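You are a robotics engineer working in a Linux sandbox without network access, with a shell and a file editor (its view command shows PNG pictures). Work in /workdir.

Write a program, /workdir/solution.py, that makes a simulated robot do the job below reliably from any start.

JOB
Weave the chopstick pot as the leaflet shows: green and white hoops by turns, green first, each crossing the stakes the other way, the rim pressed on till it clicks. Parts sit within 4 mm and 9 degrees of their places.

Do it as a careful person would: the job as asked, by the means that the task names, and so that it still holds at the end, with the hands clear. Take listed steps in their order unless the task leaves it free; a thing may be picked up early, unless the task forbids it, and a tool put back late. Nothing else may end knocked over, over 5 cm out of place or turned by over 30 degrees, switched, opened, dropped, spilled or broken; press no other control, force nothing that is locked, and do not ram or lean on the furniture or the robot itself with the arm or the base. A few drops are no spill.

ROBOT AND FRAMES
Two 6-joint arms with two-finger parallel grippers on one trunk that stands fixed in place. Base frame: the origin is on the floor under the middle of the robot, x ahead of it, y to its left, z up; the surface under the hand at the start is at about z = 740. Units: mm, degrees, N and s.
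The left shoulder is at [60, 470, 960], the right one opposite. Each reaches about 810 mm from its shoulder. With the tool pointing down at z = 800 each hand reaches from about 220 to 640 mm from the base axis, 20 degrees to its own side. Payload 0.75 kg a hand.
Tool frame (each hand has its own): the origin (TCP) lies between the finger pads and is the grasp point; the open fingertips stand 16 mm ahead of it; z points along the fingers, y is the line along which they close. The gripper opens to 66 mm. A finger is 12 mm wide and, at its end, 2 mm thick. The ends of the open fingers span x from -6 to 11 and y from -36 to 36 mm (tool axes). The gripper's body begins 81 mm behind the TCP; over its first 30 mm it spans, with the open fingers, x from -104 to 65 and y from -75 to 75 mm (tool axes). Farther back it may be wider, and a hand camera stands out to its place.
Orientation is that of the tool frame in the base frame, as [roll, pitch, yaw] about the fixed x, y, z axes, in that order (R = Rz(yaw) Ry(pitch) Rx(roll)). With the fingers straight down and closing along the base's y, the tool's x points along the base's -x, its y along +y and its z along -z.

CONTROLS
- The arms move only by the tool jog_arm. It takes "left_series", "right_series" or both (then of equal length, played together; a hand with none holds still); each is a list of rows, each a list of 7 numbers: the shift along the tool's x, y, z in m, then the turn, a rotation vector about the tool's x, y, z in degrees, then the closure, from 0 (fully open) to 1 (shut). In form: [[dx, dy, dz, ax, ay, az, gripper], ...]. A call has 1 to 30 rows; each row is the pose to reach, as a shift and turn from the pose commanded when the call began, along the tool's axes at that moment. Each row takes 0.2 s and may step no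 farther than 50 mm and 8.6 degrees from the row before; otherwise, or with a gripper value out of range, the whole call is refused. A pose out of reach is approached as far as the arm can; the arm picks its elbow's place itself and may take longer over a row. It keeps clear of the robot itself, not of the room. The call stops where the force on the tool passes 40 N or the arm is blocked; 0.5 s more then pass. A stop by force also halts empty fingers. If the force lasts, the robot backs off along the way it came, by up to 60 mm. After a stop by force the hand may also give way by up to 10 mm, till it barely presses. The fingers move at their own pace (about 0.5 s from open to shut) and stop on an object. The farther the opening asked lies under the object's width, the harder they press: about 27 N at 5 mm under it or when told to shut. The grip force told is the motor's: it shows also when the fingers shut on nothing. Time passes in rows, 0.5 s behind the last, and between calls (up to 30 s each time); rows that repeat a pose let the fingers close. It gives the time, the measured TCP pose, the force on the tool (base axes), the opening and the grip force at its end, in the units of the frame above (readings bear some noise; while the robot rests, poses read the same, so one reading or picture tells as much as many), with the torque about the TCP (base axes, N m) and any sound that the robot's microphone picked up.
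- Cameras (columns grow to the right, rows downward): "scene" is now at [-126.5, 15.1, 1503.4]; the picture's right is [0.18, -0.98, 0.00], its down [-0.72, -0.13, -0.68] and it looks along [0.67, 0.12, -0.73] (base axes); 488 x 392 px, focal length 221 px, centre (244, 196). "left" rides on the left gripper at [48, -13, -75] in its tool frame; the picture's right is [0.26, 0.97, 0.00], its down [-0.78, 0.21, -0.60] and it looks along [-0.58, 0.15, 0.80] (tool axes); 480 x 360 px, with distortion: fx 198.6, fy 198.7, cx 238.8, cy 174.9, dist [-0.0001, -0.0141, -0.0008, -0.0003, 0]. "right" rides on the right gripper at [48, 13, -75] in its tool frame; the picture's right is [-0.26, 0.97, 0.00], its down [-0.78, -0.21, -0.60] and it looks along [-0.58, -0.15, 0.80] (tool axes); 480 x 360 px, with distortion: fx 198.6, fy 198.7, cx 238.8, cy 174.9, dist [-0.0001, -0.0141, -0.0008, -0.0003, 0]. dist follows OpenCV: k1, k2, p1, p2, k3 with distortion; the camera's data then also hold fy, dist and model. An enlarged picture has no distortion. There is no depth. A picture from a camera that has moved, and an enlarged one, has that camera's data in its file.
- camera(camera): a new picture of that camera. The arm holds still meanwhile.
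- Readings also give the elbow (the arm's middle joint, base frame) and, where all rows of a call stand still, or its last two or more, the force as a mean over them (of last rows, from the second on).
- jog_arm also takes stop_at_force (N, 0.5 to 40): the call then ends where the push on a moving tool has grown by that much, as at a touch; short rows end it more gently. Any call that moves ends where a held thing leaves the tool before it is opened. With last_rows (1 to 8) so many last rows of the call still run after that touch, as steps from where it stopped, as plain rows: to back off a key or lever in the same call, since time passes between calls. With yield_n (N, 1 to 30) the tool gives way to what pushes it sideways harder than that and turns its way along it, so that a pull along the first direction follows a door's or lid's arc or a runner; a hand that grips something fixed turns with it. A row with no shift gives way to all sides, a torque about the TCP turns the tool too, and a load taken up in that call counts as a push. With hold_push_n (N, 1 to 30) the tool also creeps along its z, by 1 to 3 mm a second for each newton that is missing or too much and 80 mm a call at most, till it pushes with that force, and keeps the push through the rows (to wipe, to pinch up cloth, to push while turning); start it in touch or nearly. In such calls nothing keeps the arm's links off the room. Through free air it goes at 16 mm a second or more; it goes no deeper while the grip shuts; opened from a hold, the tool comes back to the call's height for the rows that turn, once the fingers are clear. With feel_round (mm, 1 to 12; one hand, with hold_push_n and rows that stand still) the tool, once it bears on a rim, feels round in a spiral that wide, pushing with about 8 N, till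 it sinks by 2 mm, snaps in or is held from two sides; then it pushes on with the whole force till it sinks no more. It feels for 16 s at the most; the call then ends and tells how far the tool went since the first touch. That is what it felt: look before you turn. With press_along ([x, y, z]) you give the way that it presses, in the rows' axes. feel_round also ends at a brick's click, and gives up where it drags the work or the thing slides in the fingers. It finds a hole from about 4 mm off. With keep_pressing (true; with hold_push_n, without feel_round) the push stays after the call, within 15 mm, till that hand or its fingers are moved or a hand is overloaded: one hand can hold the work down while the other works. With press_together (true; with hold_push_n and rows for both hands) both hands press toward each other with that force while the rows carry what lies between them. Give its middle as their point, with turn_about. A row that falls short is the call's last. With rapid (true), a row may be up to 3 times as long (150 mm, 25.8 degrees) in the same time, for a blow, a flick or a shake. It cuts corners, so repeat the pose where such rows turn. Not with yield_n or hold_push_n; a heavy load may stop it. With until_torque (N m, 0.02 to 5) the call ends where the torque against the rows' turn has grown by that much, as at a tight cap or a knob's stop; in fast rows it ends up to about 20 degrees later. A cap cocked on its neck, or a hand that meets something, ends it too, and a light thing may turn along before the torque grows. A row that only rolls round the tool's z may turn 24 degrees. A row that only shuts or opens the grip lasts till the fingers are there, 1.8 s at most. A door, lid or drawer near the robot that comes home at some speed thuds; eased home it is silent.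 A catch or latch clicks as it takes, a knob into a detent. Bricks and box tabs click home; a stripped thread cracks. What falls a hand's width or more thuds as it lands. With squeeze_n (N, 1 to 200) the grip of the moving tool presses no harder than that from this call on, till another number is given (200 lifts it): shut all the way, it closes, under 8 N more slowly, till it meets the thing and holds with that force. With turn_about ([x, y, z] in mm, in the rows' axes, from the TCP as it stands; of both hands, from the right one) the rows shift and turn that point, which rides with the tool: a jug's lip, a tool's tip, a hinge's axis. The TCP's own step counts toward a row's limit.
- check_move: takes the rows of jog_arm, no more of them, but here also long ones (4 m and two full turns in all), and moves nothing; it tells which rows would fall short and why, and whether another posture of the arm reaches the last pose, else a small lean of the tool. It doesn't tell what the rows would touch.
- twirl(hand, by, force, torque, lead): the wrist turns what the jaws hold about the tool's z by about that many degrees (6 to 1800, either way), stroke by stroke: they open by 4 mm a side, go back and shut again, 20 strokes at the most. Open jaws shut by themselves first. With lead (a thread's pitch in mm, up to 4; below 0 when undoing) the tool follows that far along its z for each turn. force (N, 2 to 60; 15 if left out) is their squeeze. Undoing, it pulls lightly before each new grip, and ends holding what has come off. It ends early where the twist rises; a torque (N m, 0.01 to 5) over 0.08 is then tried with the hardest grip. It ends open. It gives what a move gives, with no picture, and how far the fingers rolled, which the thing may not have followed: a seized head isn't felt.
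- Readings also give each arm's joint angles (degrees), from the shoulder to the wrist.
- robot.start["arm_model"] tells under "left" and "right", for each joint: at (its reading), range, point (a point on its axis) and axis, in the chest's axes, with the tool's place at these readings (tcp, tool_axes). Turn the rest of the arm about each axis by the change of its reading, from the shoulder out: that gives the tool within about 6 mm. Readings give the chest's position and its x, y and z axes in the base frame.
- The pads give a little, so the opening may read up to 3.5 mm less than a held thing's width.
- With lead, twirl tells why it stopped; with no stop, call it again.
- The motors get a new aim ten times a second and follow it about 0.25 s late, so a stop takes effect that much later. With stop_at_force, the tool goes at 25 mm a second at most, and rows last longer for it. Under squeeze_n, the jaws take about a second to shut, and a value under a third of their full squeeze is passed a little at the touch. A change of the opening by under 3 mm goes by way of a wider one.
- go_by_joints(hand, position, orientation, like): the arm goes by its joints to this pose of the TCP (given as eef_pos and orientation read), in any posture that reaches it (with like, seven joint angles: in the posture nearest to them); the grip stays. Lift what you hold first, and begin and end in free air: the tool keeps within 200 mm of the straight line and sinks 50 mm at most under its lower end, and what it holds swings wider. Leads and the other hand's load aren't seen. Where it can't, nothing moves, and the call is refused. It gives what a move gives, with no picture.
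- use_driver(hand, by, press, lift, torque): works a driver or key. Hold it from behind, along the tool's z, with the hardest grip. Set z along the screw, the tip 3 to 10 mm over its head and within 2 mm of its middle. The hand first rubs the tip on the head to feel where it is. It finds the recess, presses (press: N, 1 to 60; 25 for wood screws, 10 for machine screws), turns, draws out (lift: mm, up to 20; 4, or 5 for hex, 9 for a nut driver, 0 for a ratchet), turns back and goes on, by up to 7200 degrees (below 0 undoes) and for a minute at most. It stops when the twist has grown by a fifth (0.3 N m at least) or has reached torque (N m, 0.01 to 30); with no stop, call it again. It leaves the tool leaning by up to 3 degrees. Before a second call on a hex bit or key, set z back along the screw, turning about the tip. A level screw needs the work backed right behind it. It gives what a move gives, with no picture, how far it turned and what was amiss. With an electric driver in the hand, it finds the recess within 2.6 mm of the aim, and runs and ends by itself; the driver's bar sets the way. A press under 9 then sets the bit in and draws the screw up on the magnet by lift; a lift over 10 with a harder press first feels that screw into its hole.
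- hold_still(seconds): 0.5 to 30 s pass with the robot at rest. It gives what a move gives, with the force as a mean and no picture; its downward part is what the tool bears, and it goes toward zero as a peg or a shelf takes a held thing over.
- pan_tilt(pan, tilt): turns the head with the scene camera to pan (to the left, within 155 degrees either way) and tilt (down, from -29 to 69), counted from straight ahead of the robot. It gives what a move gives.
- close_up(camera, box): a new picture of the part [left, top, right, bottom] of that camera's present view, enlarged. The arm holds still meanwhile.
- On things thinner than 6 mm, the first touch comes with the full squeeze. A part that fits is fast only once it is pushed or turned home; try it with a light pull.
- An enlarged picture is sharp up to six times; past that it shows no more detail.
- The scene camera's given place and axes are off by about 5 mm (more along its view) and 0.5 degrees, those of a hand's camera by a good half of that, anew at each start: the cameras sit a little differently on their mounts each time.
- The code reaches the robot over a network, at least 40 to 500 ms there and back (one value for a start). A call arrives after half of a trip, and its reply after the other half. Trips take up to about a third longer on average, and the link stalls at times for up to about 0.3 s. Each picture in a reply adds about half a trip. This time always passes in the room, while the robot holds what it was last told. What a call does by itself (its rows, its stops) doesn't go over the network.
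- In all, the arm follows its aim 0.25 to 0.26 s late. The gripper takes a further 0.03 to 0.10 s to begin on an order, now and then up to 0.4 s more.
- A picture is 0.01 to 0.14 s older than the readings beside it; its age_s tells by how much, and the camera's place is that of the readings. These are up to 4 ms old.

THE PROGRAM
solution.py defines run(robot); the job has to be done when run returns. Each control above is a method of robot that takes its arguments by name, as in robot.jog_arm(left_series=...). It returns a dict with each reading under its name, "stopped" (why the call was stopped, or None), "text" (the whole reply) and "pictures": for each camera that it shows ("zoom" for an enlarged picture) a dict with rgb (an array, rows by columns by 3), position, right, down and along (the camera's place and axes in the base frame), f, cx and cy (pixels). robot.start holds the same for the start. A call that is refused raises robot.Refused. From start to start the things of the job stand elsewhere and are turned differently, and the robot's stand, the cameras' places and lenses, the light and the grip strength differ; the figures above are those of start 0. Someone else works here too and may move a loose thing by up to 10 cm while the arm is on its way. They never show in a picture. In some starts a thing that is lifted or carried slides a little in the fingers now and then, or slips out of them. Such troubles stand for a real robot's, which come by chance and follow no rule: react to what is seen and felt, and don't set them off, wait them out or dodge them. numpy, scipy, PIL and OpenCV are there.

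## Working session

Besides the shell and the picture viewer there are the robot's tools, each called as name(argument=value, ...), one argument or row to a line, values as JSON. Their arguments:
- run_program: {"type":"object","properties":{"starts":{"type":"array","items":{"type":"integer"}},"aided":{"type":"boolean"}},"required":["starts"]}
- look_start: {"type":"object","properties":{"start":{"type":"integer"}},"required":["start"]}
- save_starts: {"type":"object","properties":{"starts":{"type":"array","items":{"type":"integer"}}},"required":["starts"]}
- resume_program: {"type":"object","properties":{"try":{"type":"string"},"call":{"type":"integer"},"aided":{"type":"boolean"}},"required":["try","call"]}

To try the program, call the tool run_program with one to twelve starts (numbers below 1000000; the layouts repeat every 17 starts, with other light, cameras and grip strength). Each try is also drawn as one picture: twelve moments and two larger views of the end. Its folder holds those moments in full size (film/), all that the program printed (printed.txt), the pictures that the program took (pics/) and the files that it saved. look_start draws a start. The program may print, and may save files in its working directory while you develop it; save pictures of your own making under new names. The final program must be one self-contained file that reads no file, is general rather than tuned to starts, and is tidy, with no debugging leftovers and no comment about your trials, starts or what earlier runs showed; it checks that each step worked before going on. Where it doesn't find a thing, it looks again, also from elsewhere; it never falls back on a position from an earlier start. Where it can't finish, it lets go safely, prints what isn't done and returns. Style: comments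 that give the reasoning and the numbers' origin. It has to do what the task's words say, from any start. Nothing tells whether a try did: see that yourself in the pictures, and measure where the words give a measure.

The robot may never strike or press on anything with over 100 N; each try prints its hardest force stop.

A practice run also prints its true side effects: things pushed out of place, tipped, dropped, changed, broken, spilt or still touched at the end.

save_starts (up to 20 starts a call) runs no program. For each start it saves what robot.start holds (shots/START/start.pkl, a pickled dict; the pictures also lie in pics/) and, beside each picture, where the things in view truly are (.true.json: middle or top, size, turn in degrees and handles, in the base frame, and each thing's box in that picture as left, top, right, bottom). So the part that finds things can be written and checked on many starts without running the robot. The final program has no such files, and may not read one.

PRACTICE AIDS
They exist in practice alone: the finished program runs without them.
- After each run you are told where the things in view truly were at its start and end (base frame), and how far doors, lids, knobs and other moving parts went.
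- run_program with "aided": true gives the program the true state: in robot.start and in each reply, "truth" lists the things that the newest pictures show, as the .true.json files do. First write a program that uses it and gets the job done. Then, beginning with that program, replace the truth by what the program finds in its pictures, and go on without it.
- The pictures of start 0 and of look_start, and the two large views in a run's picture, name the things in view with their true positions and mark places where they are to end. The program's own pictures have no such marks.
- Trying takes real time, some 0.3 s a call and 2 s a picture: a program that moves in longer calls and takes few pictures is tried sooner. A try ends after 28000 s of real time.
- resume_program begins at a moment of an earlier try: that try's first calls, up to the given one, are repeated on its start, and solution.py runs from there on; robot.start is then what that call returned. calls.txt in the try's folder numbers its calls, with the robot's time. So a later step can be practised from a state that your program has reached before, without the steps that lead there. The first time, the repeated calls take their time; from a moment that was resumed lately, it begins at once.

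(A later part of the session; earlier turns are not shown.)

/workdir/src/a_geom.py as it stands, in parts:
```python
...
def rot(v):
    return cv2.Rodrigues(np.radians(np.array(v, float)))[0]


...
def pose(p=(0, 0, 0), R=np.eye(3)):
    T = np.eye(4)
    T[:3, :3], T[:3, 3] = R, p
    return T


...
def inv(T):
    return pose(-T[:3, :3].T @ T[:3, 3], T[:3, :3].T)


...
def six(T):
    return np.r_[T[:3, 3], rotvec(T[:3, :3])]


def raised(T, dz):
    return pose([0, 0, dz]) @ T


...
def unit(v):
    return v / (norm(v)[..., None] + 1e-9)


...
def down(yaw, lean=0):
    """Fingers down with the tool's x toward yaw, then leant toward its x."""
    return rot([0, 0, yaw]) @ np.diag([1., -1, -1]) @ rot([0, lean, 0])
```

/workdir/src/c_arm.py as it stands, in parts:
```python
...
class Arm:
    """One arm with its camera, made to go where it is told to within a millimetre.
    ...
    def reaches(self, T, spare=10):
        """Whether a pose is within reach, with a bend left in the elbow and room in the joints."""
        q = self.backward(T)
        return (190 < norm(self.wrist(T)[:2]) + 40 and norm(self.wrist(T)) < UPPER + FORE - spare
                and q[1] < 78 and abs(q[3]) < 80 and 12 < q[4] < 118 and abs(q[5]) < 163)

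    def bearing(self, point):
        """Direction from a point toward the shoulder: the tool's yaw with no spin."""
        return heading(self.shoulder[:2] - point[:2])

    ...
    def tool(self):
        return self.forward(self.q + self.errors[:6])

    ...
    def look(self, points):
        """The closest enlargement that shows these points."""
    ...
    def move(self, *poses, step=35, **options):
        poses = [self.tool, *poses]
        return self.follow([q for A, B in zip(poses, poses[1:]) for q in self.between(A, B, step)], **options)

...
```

```bash
cd /workdir; cat dev/e7.py dev/dbg.py dev/show.py dev/layouts.py dev/montage.py
```

```text
REC=[]
def rec(tag,v=None,**k):
    d=dict(tag=tag,**k)
    if v is not None: d.update(rgb=v.rgb,f=v.f,centre=v.centre,pose=v.pose,q=v.q,tool=v.tool,hidden=np.packbits(v.hidden))
    REC.append(d)
FOOT=np.vstack([moved(slot(k),SLOT) for k in range(8)]+[BEVEL])
def find_foot(v,T,half=60):
    g=np.arange(-half-50,half+50.1,.5); X,Y=np.meshgrid(g,g)
    uv=v.pixel(app(T,np.stack([X,Y,0*X],-1))); im=v.at(v.log,uv).mean(2)
    dark=np.clip(cv2.morphologyEx(im,cv2.MORPH_BLACKHAT,np.ones((15,15))),0,.4)*v.shows(uv)
    best=(-1,)
    for sc in (.92,.96,1,1.04,1.08):
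        for yaw in range(0,45,3):
            k=np.zeros((201,201),np.float32)
            for i in range(8): cv2.fillConvexPoly(k,np.int32((app(spin(yaw)@slot(i),box(2,6,0))[:,:2]*sc*2+100)*16),1,shift=4)
            k-=cv2.GaussianBlur(k,(0,0),6); k/=abs(k).sum()
            m=cv2.filter2D(dark.astype(np.float32),-1,k,borderType=cv2.BORDER_CONSTANT); j=np.unravel_index(m.argmax(),m.shape)
            if m[j]>best[0]: best=(m[j],sc,yaw,j)
    m,sc,yaw,j=best
    X=T@level([g[j[1]],g[j[0]]],0,yaw); X[:3,3]=v.place+(X[:3,3]-v.place)/sc
    return X
def fit_foot(v,T,spread=(10,10,10,4,4,4)): return fit([v],lambda T,v:FOOT,T,spread,(8,6,4,3,2,2,1.5,1.5))
def ball(c,r): return np.array(c)+r*np.array([[1,0,0],[-1,0,0],[0,1,0],[0,-1,0],[.7,.7,0],[-.7,.7,0],[.7,-.7,0],[-.7,-.7,0]])
def calib(L,foot):
    az=L.bearing(foot); F=pose(foot)
    for i,(dy,pit,dz) in enumerate(((0,0,160),(90,0,160),(0,-15,100),(-90,0,160))):
        R=down(az+dy,pit); L.move(pose(F[:3,3]-R[:,2]*dz,R))
        v=L.look(ball(F[:3,3],90 if i<2 else 65))
        G,s=fit_foot(v,F) if i>1 else (F,0)
        if s<.7:
            G=find_foot(v,F); G=G@spin(-45*round(heading((inv(F)@G)[:3,0])/45)); G,s=fit_foot(v,G)
        F=L.calibrate(v,G,766,foot if i==0 else None); rec('cal',v,T=F,s=s,err=L.errors.copy()); print('cal',six(G),s,L.errors)
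    return level(F[:2,3],766,heading(F[:3,0]))
def stake_marks(lo,hi):
    def f(T,v):
        m=STAKE.outline(T,v); return m[(m[:,2]>=lo)&(m[:,2]<=hi)]
    return f
def shifted(S,z):
    "marks function for a frame z up the stake"
    return
def job(robot):
    L=Arm(robot,'left'); Rr=Arm(robot,'right')
    tr=robot.start['truth']
    foot=np.array([t for t in tr if 'foot' in t['name']][0]['centre'])+[0,0,13]
    Rr.move(pose([330,-400,1000],down(180)))
    L.move(raised(L.tool,max(0,1000-L.tool[2,3])))
    F=calib(L,foot)
    stakes=sorted([t for t in tr if 'stake' in t['name']],key=lambda t:-t['centre'][1])
    order=sorted(range(8),key=lambda k:-norm((F@slot(k))[:2,3]-L.shoulder[:2]))
    UP=pose([0,0,139])
    def at_grip(lo,hi):
        f=stake_marks(lo,hi); return lambda T,v: moved(inv(UP),f(T@inv(UP),v))
    for n,(st,k) in enumerate(list(zip(stakes,order))[:NST]):
        S=level(st['centre'],746,st['yaw'])@UP     # frame at the grip
        G=min([pose(R=down(a)) for a in (90,-90)],key=lambda G:abs(L.backward(S@G)[5]))
        L.closure=1-22/66
        L.move(raised(L.tool,max(0,940-L.tool[2,3])),raised(S@G,55))
        v=L.look(ball(app(S,[0,0,5]),25)); m=at_grip(105,151)(S,v)
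        P=np.array([S@pose([x,y,0]) for x in np.arange(-9,9.1,.75) for y in np.arange(-8,8.1,2)])
        c=v.contrast(m,P,BRIGHT,3); S1=P[c.argmax()]
        S2,s=fit([v],at_grip(105,151),S1,(3,3,.7,1,1.5,3),(10,6,4,3,2,2),BRIGHT); rec('rack',v,T=S2@inv(UP),s=s)
        print(n,'rack',six(inv(S)@S2),c.max(),s)
        S3=level(S2[:2,3],S[2,3],st['yaw'])
        L.move(raised(S3@G,32)); L.trim(raised(S3@G,32),[0,0,16],1.5,2)
        L.move(S3@G,step=15); L.trim(S3@G,[0,0,5],1.2,1.2,3)
        H=inv(L.tool)@S3; L.grip(0,4); print('  grip',L.opening,six(H@G))
        H=pose([H[0,3],0,H[2,3]])@inv(G)
        L.move(raised(S3@G,30),step=12,free=False); L.move(raised(S3@G,160))
        goal=min([F@slot(k)@spin(a)@UP for a in (0,180)],key=lambda X:abs(L.backward(X@inv(H))[5])); a=heading((inv(F@slot(k))@goal)[:3,0])
        L.move(raised(goal@inv(H),145),raised(goal@inv(H),20))
        for attempt in range(3):
            v=L.look(ball(F[:3,3],58)); tip=app(H,[0,0,-139]); v2=L.look(app(v.tool,tip+[3,0,-8]))
            both=[v,v2]; v2.pose=v.pose
            X=v.tool@H; m=at_grip(0,120)(X,v)
            P=np.array([bump(X,[x,0,0,t,0,0]) for x in np.arange(-3,3.1,.5) for t in np.arange(-4,4.1,.5)])
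            X,s=fit(both,at_grip(0,120),P[v.contrast(m,P,np.array([-1,1.5,0]),2).argmax()],(1,1.5,.7,3,.7,1),(8,6,4,3,2,2)); H2=inv(v.tool)@X
            v.hide(app(X@inv(UP),STAKE.corners))
            F2,s2=fit_foot(v,F); rec('hover',v,T=X@inv(UP),F=F2,s=s,s2=s2); rec('tip',v2,T=X@inv(UP))
            print('  held',six(inv(H)@H2),round(s,2),'foot',six(inv(F)@F2),round(s2,2)); H=H2; tip=app(H,[0,0,-139])
            goal=F2@slot(k)@spin(a)@UP@inv(H); out=-way(L.bearing(goal[:3,3]))
            t0=L.reply['time_s']; T=pose(out*.38*3+[0,0,3])@goal; L.move(T,step=10); ok=L.trim(T,tip)
            e=lambda: app(inv(F2@slot(k)),app(L.tool,tip))
            print('  trim',ok,round(L.reply['time_s']-t0,1),e(),L.force)
            r=norm(goal[:2,3]-L.shoulder[:2])
            L.follow([L.q+[0,np.degrees(9/r)*t,0,0,0,0] for t in (.33,.66,1)],free=False); print('  in',e(),L.force)
            if e()[2]<-2.5: break
            L.move(raised(goal,15),free=False)
        for d in (14,20,24,28,34):
            L.move(raised(goal,-d),step=5,free=False); print('  d',d,e(),L.force,L.q-L.backward(L.aim),L.opening,[l for l in L.reply['text'].split('\n') if 'sound' in l or 'click' in l])
            rec('press',q=L.q,aim=L.backward(L.aim),F=L.force,d=d,text=L.reply['text'])
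        if n%2:
            L.move(raised(goal,-10),step=5,free=False); print('  pull',e(),L.force)
        L.grip(10,3); L.move(raised(L.tool,50),step=15,free=False)
        v=L.look(np.vstack([ball(F[:3,3],55),ball(F[:3,3]+[0,0,130],40)])); F3,s=fit_foot(v,F); rec('after',v,F=F3,s=s); print('  after',six(inv(F)@F3),s)
        F=level(F3[:2,3],766,heading(F3[:3,0]))
    L.grip(66)
    for dy in (0,90,-90):
        L.move(pose(F[:3,3]+[0,0,200],down(L.bearing(F[:3,3])+dy))); v=L.look(np.vstack([ball(F[:3,3],55),ball(F[:3,3]+[0,0,130],45)])); rec('pot',v,F=F)
NST=4
def run(robot):
    try: job(robot)
    finally: pickle.dump(REC,open('rec.pkl','wb'))
import time, json, pickle
np.set_printoptions(precision=2, suppress=True, linewidth=200)
def draw(v,marks,k=2,col=(0,255,255),im=None):
    if im is None: im=cv2.resize(v.rgb,None,fx=k,fy=k,interpolation=cv2.INTER_CUBIC)
    if len(marks)==0: return im
    uv=v.pixel(marks[:,:3])
    for u,ok in zip(uv,v.shows(uv)):
        if np.isfinite(u).all() and abs(u).max()<5000: cv2.circle(im,tuple(int(a) for a in ((u+.5)*k-.5)*16),14,col if ok else (255,0,255),-1,cv2.LINE_AA,4)
    return im
def save(im,f='/tmp/m.png'): cv2.imwrite(f,np.ascontiguousarray(im[...,::-1]))
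def tile(ims,cols):
    ims=list(ims); h=max(i.shape[0] for i in ims); w=max(i.shape[1] for i in ims)
    ims=[np.pad(i,((0,h-i.shape[0]),(0,w-i.shape[1]),(0,0))) for i in ims]; ims+=[ims[0]*0]*(-len(ims)%cols)
    return np.vstack([np.hstack(ims[i:i+cols]) for i in range(0,len(ims),cols)])
import sys
for f in ('a_geom','b_view','c_arm','d_parts'): exec(open(f'/workdir/src/{f}.py').read())
exec(open('/workdir/dev/dbg.py').read())
def mk(d):
    R=d['pose'][:3,:3]; v=View(dict(rgb=d['rgb'],f=d['f'],cx=d['centre'][0]+.5,cy=d['centre'][1]+.5,position=d['pose'][:3,3],right=R[:,0],down=R[:,1],along=R[:,2]))
    v.hidden=np.unpackbits(d['hidden'])[:v.hidden.size].reshape(v.hidden.shape).copy(); v.q=d.get('q'); v.tool=d.get('tool'); return v
def label(im,t): cv2.putText(im,str(t),(4,16),0,.55,(255,255,0),1,cv2.LINE_AA); return im
import json,glob,numpy as np,cv2
def things(s):
    th=[]
    for f in sorted(glob.glob(f'/workdir/shots/{s}/pics/*.true.json')):
        for t in json.load(open(f))['things']:
            if not any(u['name']==t['name'] and np.linalg.norm(np.subtract(u['centre'],t['centre']))<5 for u in th): th.append(t)
    return th
if __name__=='__main__':
    ims=[]
    for s in range(17):
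        th=things(s); L=np.array([60,470]); R=np.array([60,-470])
        im=np.full((270,480,3),255,np.uint8); k=.33
        P=lambda c:(int(270-c[1]*k),int(265-c[0]*k))
        for sh in (L,R):
            for r in (500,600): cv2.circle(im,P(sh),int(r*k),(200,200,200),1)
        d=lambda c:(int(np.linalg.norm(c[:2]-L)),int(np.linalg.norm(c[:2]-R)))
        st=[np.array(t['centre']) for t in th if 'stake' in t['name']]
        print(s,[ (t['name'][:12],t['centre'][:2],d(np.array(t['centre']))) for t in th if 'stake' not in t['name'] and 'hoop' not in t['name']],'stakes',len(st),min(d(c)[0] for c in st) if st else 0,max(d(c)[0] for c in st) if st else 0,'hoops',sorted(d(np.array(t['centre'])) for t in th if 'hoop' in t['name']))
        for t in th:
            c=t['centre']
            if 'stake' in t['name']: cv2.circle(im,P(c),2,(0,120,200),-1)
            elif 'hoop' in t['name']: cv2.circle(im,P(c),int(42*k),(0,160,0),1)
            elif 'foot' in t['name']: cv2.circle(im,P(c),int(50*k),(0,80,160),-1)
            else: cv2.circle(im,P(c),int(46*k),(0,200,230),2)
        cv2.putText(im,str(s),(5,20),0,.6,(0,0,0)); cv2.rectangle(im,(0,0),(479,269),(0,0,0)); ims.append(im)
    ims+=[ims[0]*0]*3
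    cv2.imwrite('/tmp/m.png',np.vstack([np.hstack(ims[i:i+4]) for i in range(0,20,4)]))
import sys
from PIL import Image, ImageDraw
def montage(files,out,cols=3,scale=1.0):
    ims=[Image.open(f).convert('RGB') for f in files]
    w=max(i.width for i in ims);h=max(i.height for i in ims)
    w=int(w*scale);h=int(h*scale)
    rows=(len(ims)+cols-1)//cols
    M=Image.new('RGB',(w*cols,h*rows))
    for k,(i,f) in enumerate(zip(ims,files)):
        i=i.resize((int(i.width*scale),int(i.height*scale)),Image.LANCZOS)
        ImageDraw.Draw(i).text((2,2),'/'.join(f.split('/')[-3::2]),fill=(255,255,0))
        M.paste(i,((k%cols)*w,(k//cols)*h))
    M.save(out)
if __name__=='__main__':
    montage(sys.argv[4:],sys.argv[1],int(sys.argv[2]),float(sys.argv[3]))
```

```bash
cd /workdir; python3 dev/layouts.py | cut -c1-420; ls shots/0 shots/0/pics; cat shots/0/pics/*scene*.true.json | head -c 2500
```

```text
0 [('wooden pot f', [526.0, 181.0], (548, 800))] stakes 8 327 508 hoops [(259, 932), (312, 1089), (524, 991), (524, 1105), (620, 459), (657, 565), (746, 392)]
1 [('wooden pot f', [438.0, 22.0], (586, 620))] stakes 8 361 526 hoops [(307, 1008), (317, 834), (441, 970), (674, 785), (681, 415), (738, 509), (841, 406)]
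2 [('wooden pot f', [452.0, 68.0], (561, 665))] stakes 8 321 474 hoops [(276, 932), (381, 971), (438, 763), (537, 933), (615, 444), (738, 495), (802, 288)]
3 [('wooden pot f', [465.0, 210.0], (481, 791))] stakes 8 367 464 hoops [(235, 839), (250, 973), (403, 923), (524, 1161), (564, 485), (627, 548), (675, 367)]
4 [('wooden pot f', [371.0, 114.0], (472, 661))] stakes 8 383 565 hoops [(213, 906), (314, 748), (473, 961), (486, 848), (589, 519), (657, 357), (798, 239)]
5 [('wooden pot f', [582.0, 120.0], (628, 787))] stakes 8 469 599 hoops [(274, 917), (348, 808), (433, 1061), (483, 960), (537, 537), (700, 524), (810, 327)]
6 [('wooden pot f', [551.0, 144.0], (589, 786))] stakes 8 416 575 hoops [(246, 882), (331, 755), (404, 981), (479, 719), (659, 516), (668, 377), (815, 257)]
7 [('wooden pot f', [431.0, 101.0], (523, 680))] stakes 8 315 444 hoops [(283, 1005), (421, 782), (501, 1019), (514, 887), (629, 589), (708, 464), (808, 332)]
8 [('wooden pot f', [404.0, 167.0], (458, 723))] stakes 8 252 392 hoops [(193, 920), (256, 1128), (357, 1062), (363, 879), (510, 510), (553, 583), (706, 318)]
9 [('wooden pot f', [559.0, 46.0], (654, 717))] stakes 8 452 628 hoops [(337, 789), (345, 986), (512, 807), (557, 987), (708, 568), (739, 406), (847, 330)]
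10 [('wooden pot f', [509.0, 175.0], (537, 785))] stakes 8 384 486 hoops [(245, 846), (251, 977), (416, 916), (438, 1053), (650, 420), (659, 551), (786, 311)]
11 [('wooden pot f', [655.0, 114.0], (693, 833))] stakes 8 458 640 hoops [(342, 899), (410, 762), (521, 804), (533, 957), (697, 601), (773, 515), (840, 378)]
12 [('wooden pot f', [547.0, 52.0], (641, 713))] stakes 8 393 586 hoops [(281, 987), (327, 849), (449, 1033), (564, 848), (647, 442), (695, 576), (807, 345)]
13 [('wooden pot f', [475.0, 9.0], (620, 633))] stakes 8 385 561 hoops [(250, 915), (316, 743), (388, 974), (478, 827), (663, 402), (729, 494), (827, 285)]
14 [('wooden pot f', [454.0, 93.0], (545, 687))] stakes 8 364 535 hoops [(291, 804), (301, 980), (433, 942), (452, 818), (626, 406), (700, 498), (772, 350)]
15 [('wooden pot f', [409.0, 137.0], (482, 700))] stakes 8 265 438 hoops [(171, 940), (209, 821), (306, 1024), (329, 862), (531, 471), (634, 493), (810, 286)]
16 [('wooden pot f', [489.0, 231.0], (491, 821))] stakes 8 263 360 hoops [(242, 982), (362, 886), (375, 1079), (500, 992), (513, 533), (555, 686), (685, 426)]
shots/0:
pics
start.pkl

shots/0/pics:
000_left.json
000_left.png
000_left.true.json
000_right.json
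000_right.png
000_right.true.json
000_scene.json
000_scene.png
000_scene.true.json
{"time_s": 0.0, "things": [{"name": "wooden pot foot", "centre": [526.0, 181.0, 753.0], "size": [100.0, 100.0, 26.0], "yaw": 86.0, "tilt": 0, "foot_top_z": [740.0, 766.0], "box": [225, 191, 247, 211]}, {"name": "bamboo stake", "centre": [310.0, 258.0, 821.0], "size": [3.0, 11.0, 151.0], "yaw": -68.0, "tilt": 1, "foot_top_z": [746.0, 897.0]}, {"name": "bamboo stake", "centre": [319.0, 235.0, 821.0], "size": [3.0, 11.0, 151.0], "yaw": -68.0, "tilt": 1, "foot_top_z": [746.0, 897.0]}, {"name": "bamboo stake", "centre": [331.0, 206.0, 821.0], "size": [3.0, 11.0, 151.0], "yaw": -68.0, "tilt": 1, "foot_top_z": [746.0, 897.0]}, {"name": "bamboo stake", "centre": [340.0, 183.0, 821.0], "size": [3.0, 11.0, 151.0], "yaw": -68.0, "tilt": 1, "foot_top_z": [746.0, 897.0]}, {"name": "bamboo stake", "centre": [351.0, 154.0, 821.0], "size": [3.0, 11.0, 151.0], "yaw": -68.0, "tilt": 1, "foot_top_z": [746.0, 897.0]}, {"name": "bamboo stake", "centre": [360.0, 131.0, 821.0], "size": [3.0, 11.0, 151.0], "yaw": -68.0, "tilt": 1, "foot_top_z": [746.0, 897.0]}, {"name": "bamboo stake", "centre": [371.0, 105.0, 821.0], "size": [3.0, 11.0, 151.0], "yaw": -68.0, "tilt": 1, "foot_top_z": [746.0, 897.0], "box": [245, 209, 247, 231]}, {"name": "bamboo stake", "centre": [382.0, 76.0, 821.0], "size": [3.0, 11.0, 151.0], "yaw": -68.0, "tilt": 1, "foot_top_z": [746.0, 897.0], "box": [253, 208, 256, 230]}, {"name": "strap hoop", "centre": [316.0, 427.0, 747.0], "size": [84.0, 84.0, 15.0], "yaw": 166.0, "tilt": 0, "foot_top_z": [740.0, 755.0], "box": [156, 222, 176, 241]}, {"name": "strap hoop", "centre": [322.0, -92.0, 747.0], "size": [84.0, 84.0, 15.0], "yaw": 7.0, "tilt": 0, "foot_top_z": [740.0, 755.0], "box": [283, 241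, 307, 263]}, {"name": "strap hoop", "centre": [352.0, 580.0, 747.0], "size": [84.0, 84.0, 15.0], "yaw": -101.0, "tilt": 0, "foot_top_z": [740.0, 755.0], "box": [126, 210, 146, 227]}, {"name": "strap hoop", "centre": [358.0, -214.0, 747.0], "size": [84.0, 84.0, 15.0], "yaw": 179.0, "tilt": 0, "foot_top_z": [740.0, 755.0], "box": [316, 238, 340, 261]}, {"name": "strap hoop", "centre": [576.0, 377.0, 747.0], "size": [84.0, 84.0, 15.0], "yaw": -9.0, "tilt": 0, "foot_top_z": [740.0, 755.0], "box": [190, 181, 207, 196]}, {"name": "strap hoop", "centre": [449.0, -60.0, 747.0], "size": [84.0, 84.0, 15.0], "yaw": -26.0, "tilt": 0, "foot_top_z": [740.0, 755.0], "box": [278, 215, 298, 232]}, {"name": "strap hoop", "centre": [583.0, 504.0, 747.0], "size": [84.0, 84.0, 15.0], "yaw": -
```

View /tmp/m.png

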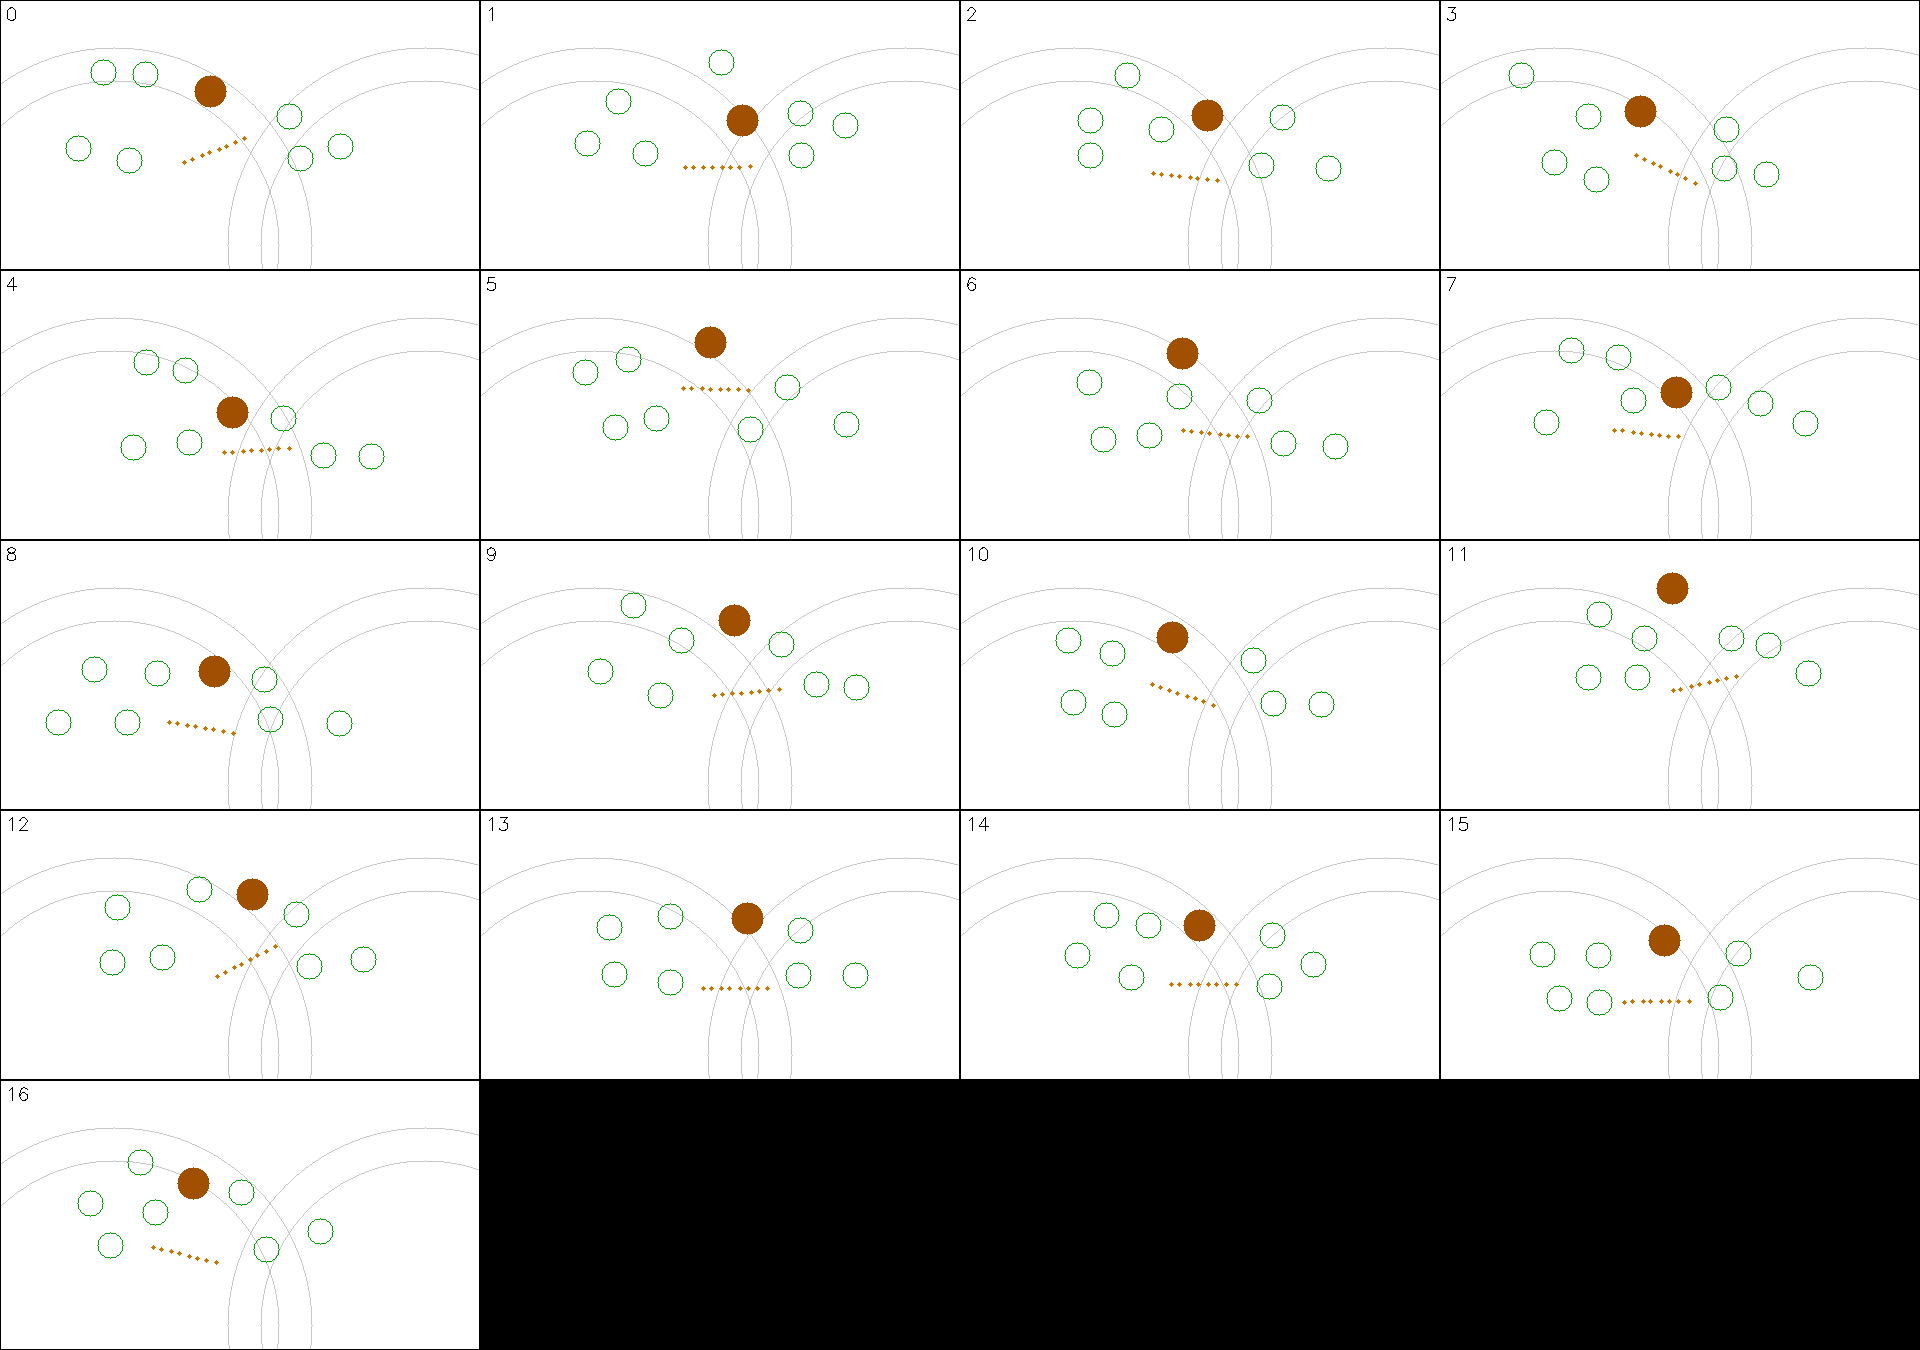

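View /workdir/start0/pics/000_scene.png

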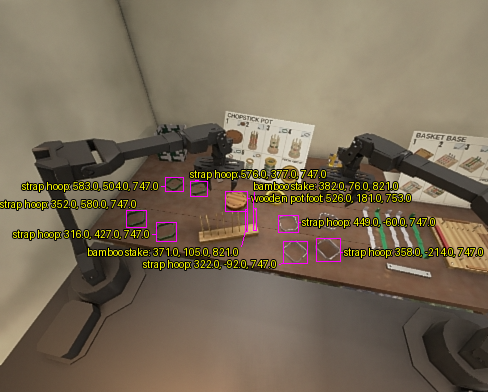

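```bash
cd /workdir; python3 dev/montage.py /tmp/m.png 4 1.0 shots/{1,4,5,8,9,11,12,13,15,16,6,7}/pics/000_scene.png; for s in 0 4 8 15 11; do python3 -c "
import json;d=json.load(open('shots/$s/pics/000_scene.json'));print($s,{k:d[k] for k in d if k in('position','along','f')})"; done
```

```text
0 {'position': [-126.5, 15.1, 1503.4], 'along': [0.6686, 0.125, -0.733], 'f': 221.2}
4 {'position': [-142.3, 14.9, 1484.6], 'along': [0.4629, 0.1062, -0.88], 'f': 202.1}
8 {'position': [-143.9, 17.4, 1483.7], 'along': [0.4469, 0.1231, -0.8861], 'f': 190.4}
15 {'position': [-138.5, 17.2, 1488.7], 'along': [0.5119, 0.1286, -0.8494], 'f': 213.0}
11 {'position': [-126.8, -7.4, 1501.2], 'along': [0.6575, -0.0607, -0.751], 'f': 218.2}
```

View /tmp/m.png

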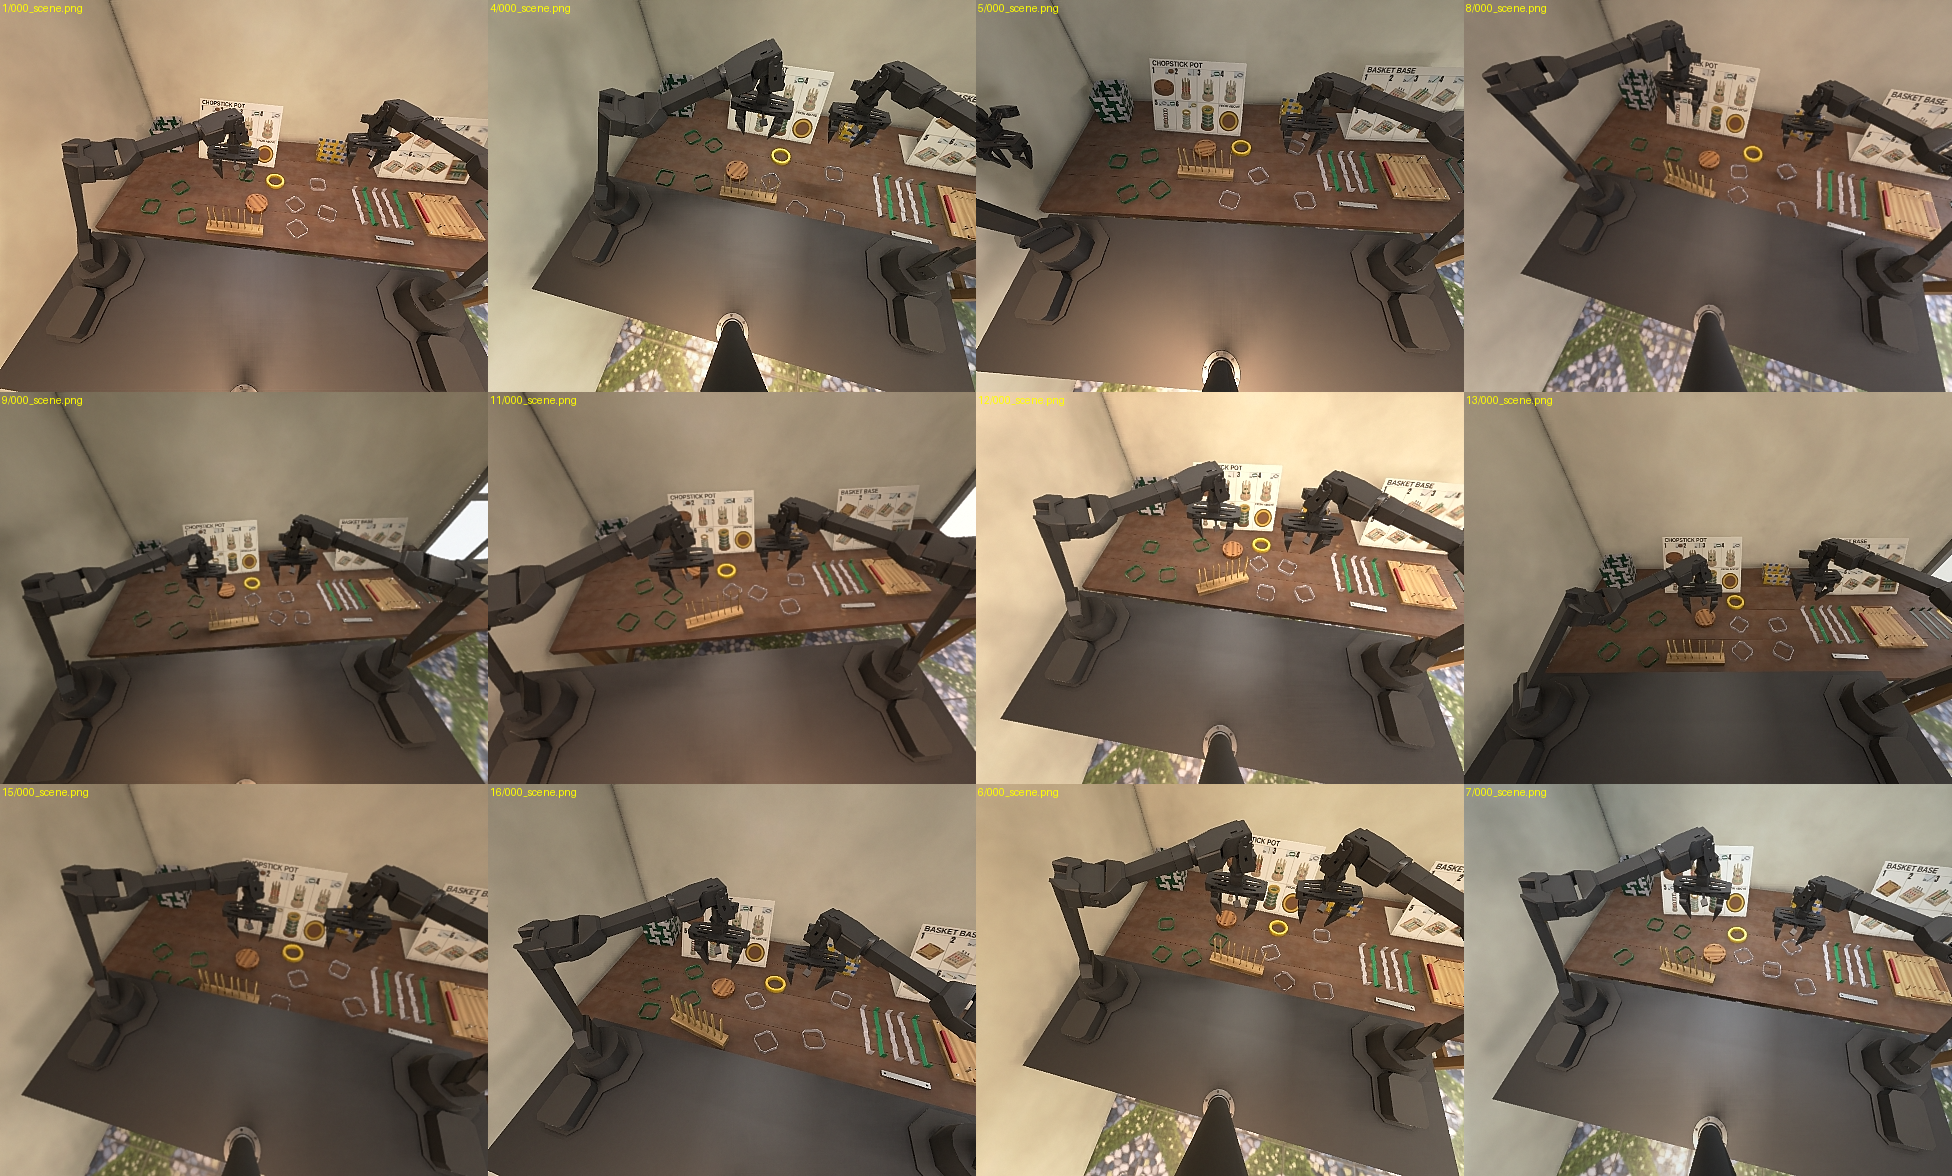

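```bash
cd /workdir; cat > dev/rec.py <<'EOF'
REC=[]
def rec(tag,v=None,**k):
    d=dict(tag=tag,**k)
    if v is not None: d.update(rgb=v.rgb,f=v.f,centre=v.centre,pose=v.pose,q=v.q,tool=v.tool,hidden=np.packbits(v.hidden))
    REC.append(d)
def ball(c,r): return np.array(c)+r*np.array([[1,0,0],[-1,0,0],[0,1,0],[0,-1,0],[.7,.7,0],[-.7,.7,0],[.7,-.7,0],[-.7,-.7,0]])
def run(robot):
    try: job(robot)
    finally: pickle.dump(REC,open('rec.pkl','wb'))
EOF
cat > dev/e8.py <<'EOF'
def vantage(A,point,distance,turn=0):
    point=np.array(point,float)
    for lean in range(5,-50,-5):
        R=down(A.bearing(point),lean)@rot([0,0,turn])
        T=pose(point-R@(A.mount[:3,3]+distance*unit(np.array([-.22,0,1]))),R)
        if A.reaches(T,20): return T
def job(robot):
    L=Arm(robot,'left'); R=Arm(robot,'right')
    for A in (L,R): A.move(raised(A.tool,max(0,1020-A.tool[2,3])))
    R.move(pose([330,-450,1020],down(180)))
    for A,spots in ((L,[(320,480),(540,450),(560,170),(330,150)]),(R,[(330,-150),(560,-120)])):
        for xy in spots:
            T=vantage(A,[*xy,747],420); A.move(T)
            v=A.look(ball([*xy,747],230)); rec('over',v,arm=A.name,xy=xy)
            print(xy,A.q,v.f,A.reply['stopped'])
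        A.move(pose([330,450*A.side,1020],down(180)))
    for x in (260,220,200,180,160):
      for yaw in (180,90):
        T=pose([x,250,765],down(yaw)); rows=[[*(six(inv(L.aim)@X)*([.001]*3+[1]*3)).tolist(),0] for X in (pose([350,250,765],down(yaw)),T)]
        print(x,yaw,robot.check_move(left_series=rows)['text'][:200].replace('\n',' '))
EOF
cat src/a_geom.py src/b_view.py src/c_arm.py src/d_parts.py dev/dbg.py dev/rec.py dev/e8.py > solution.py
```

```text
(no output)
```

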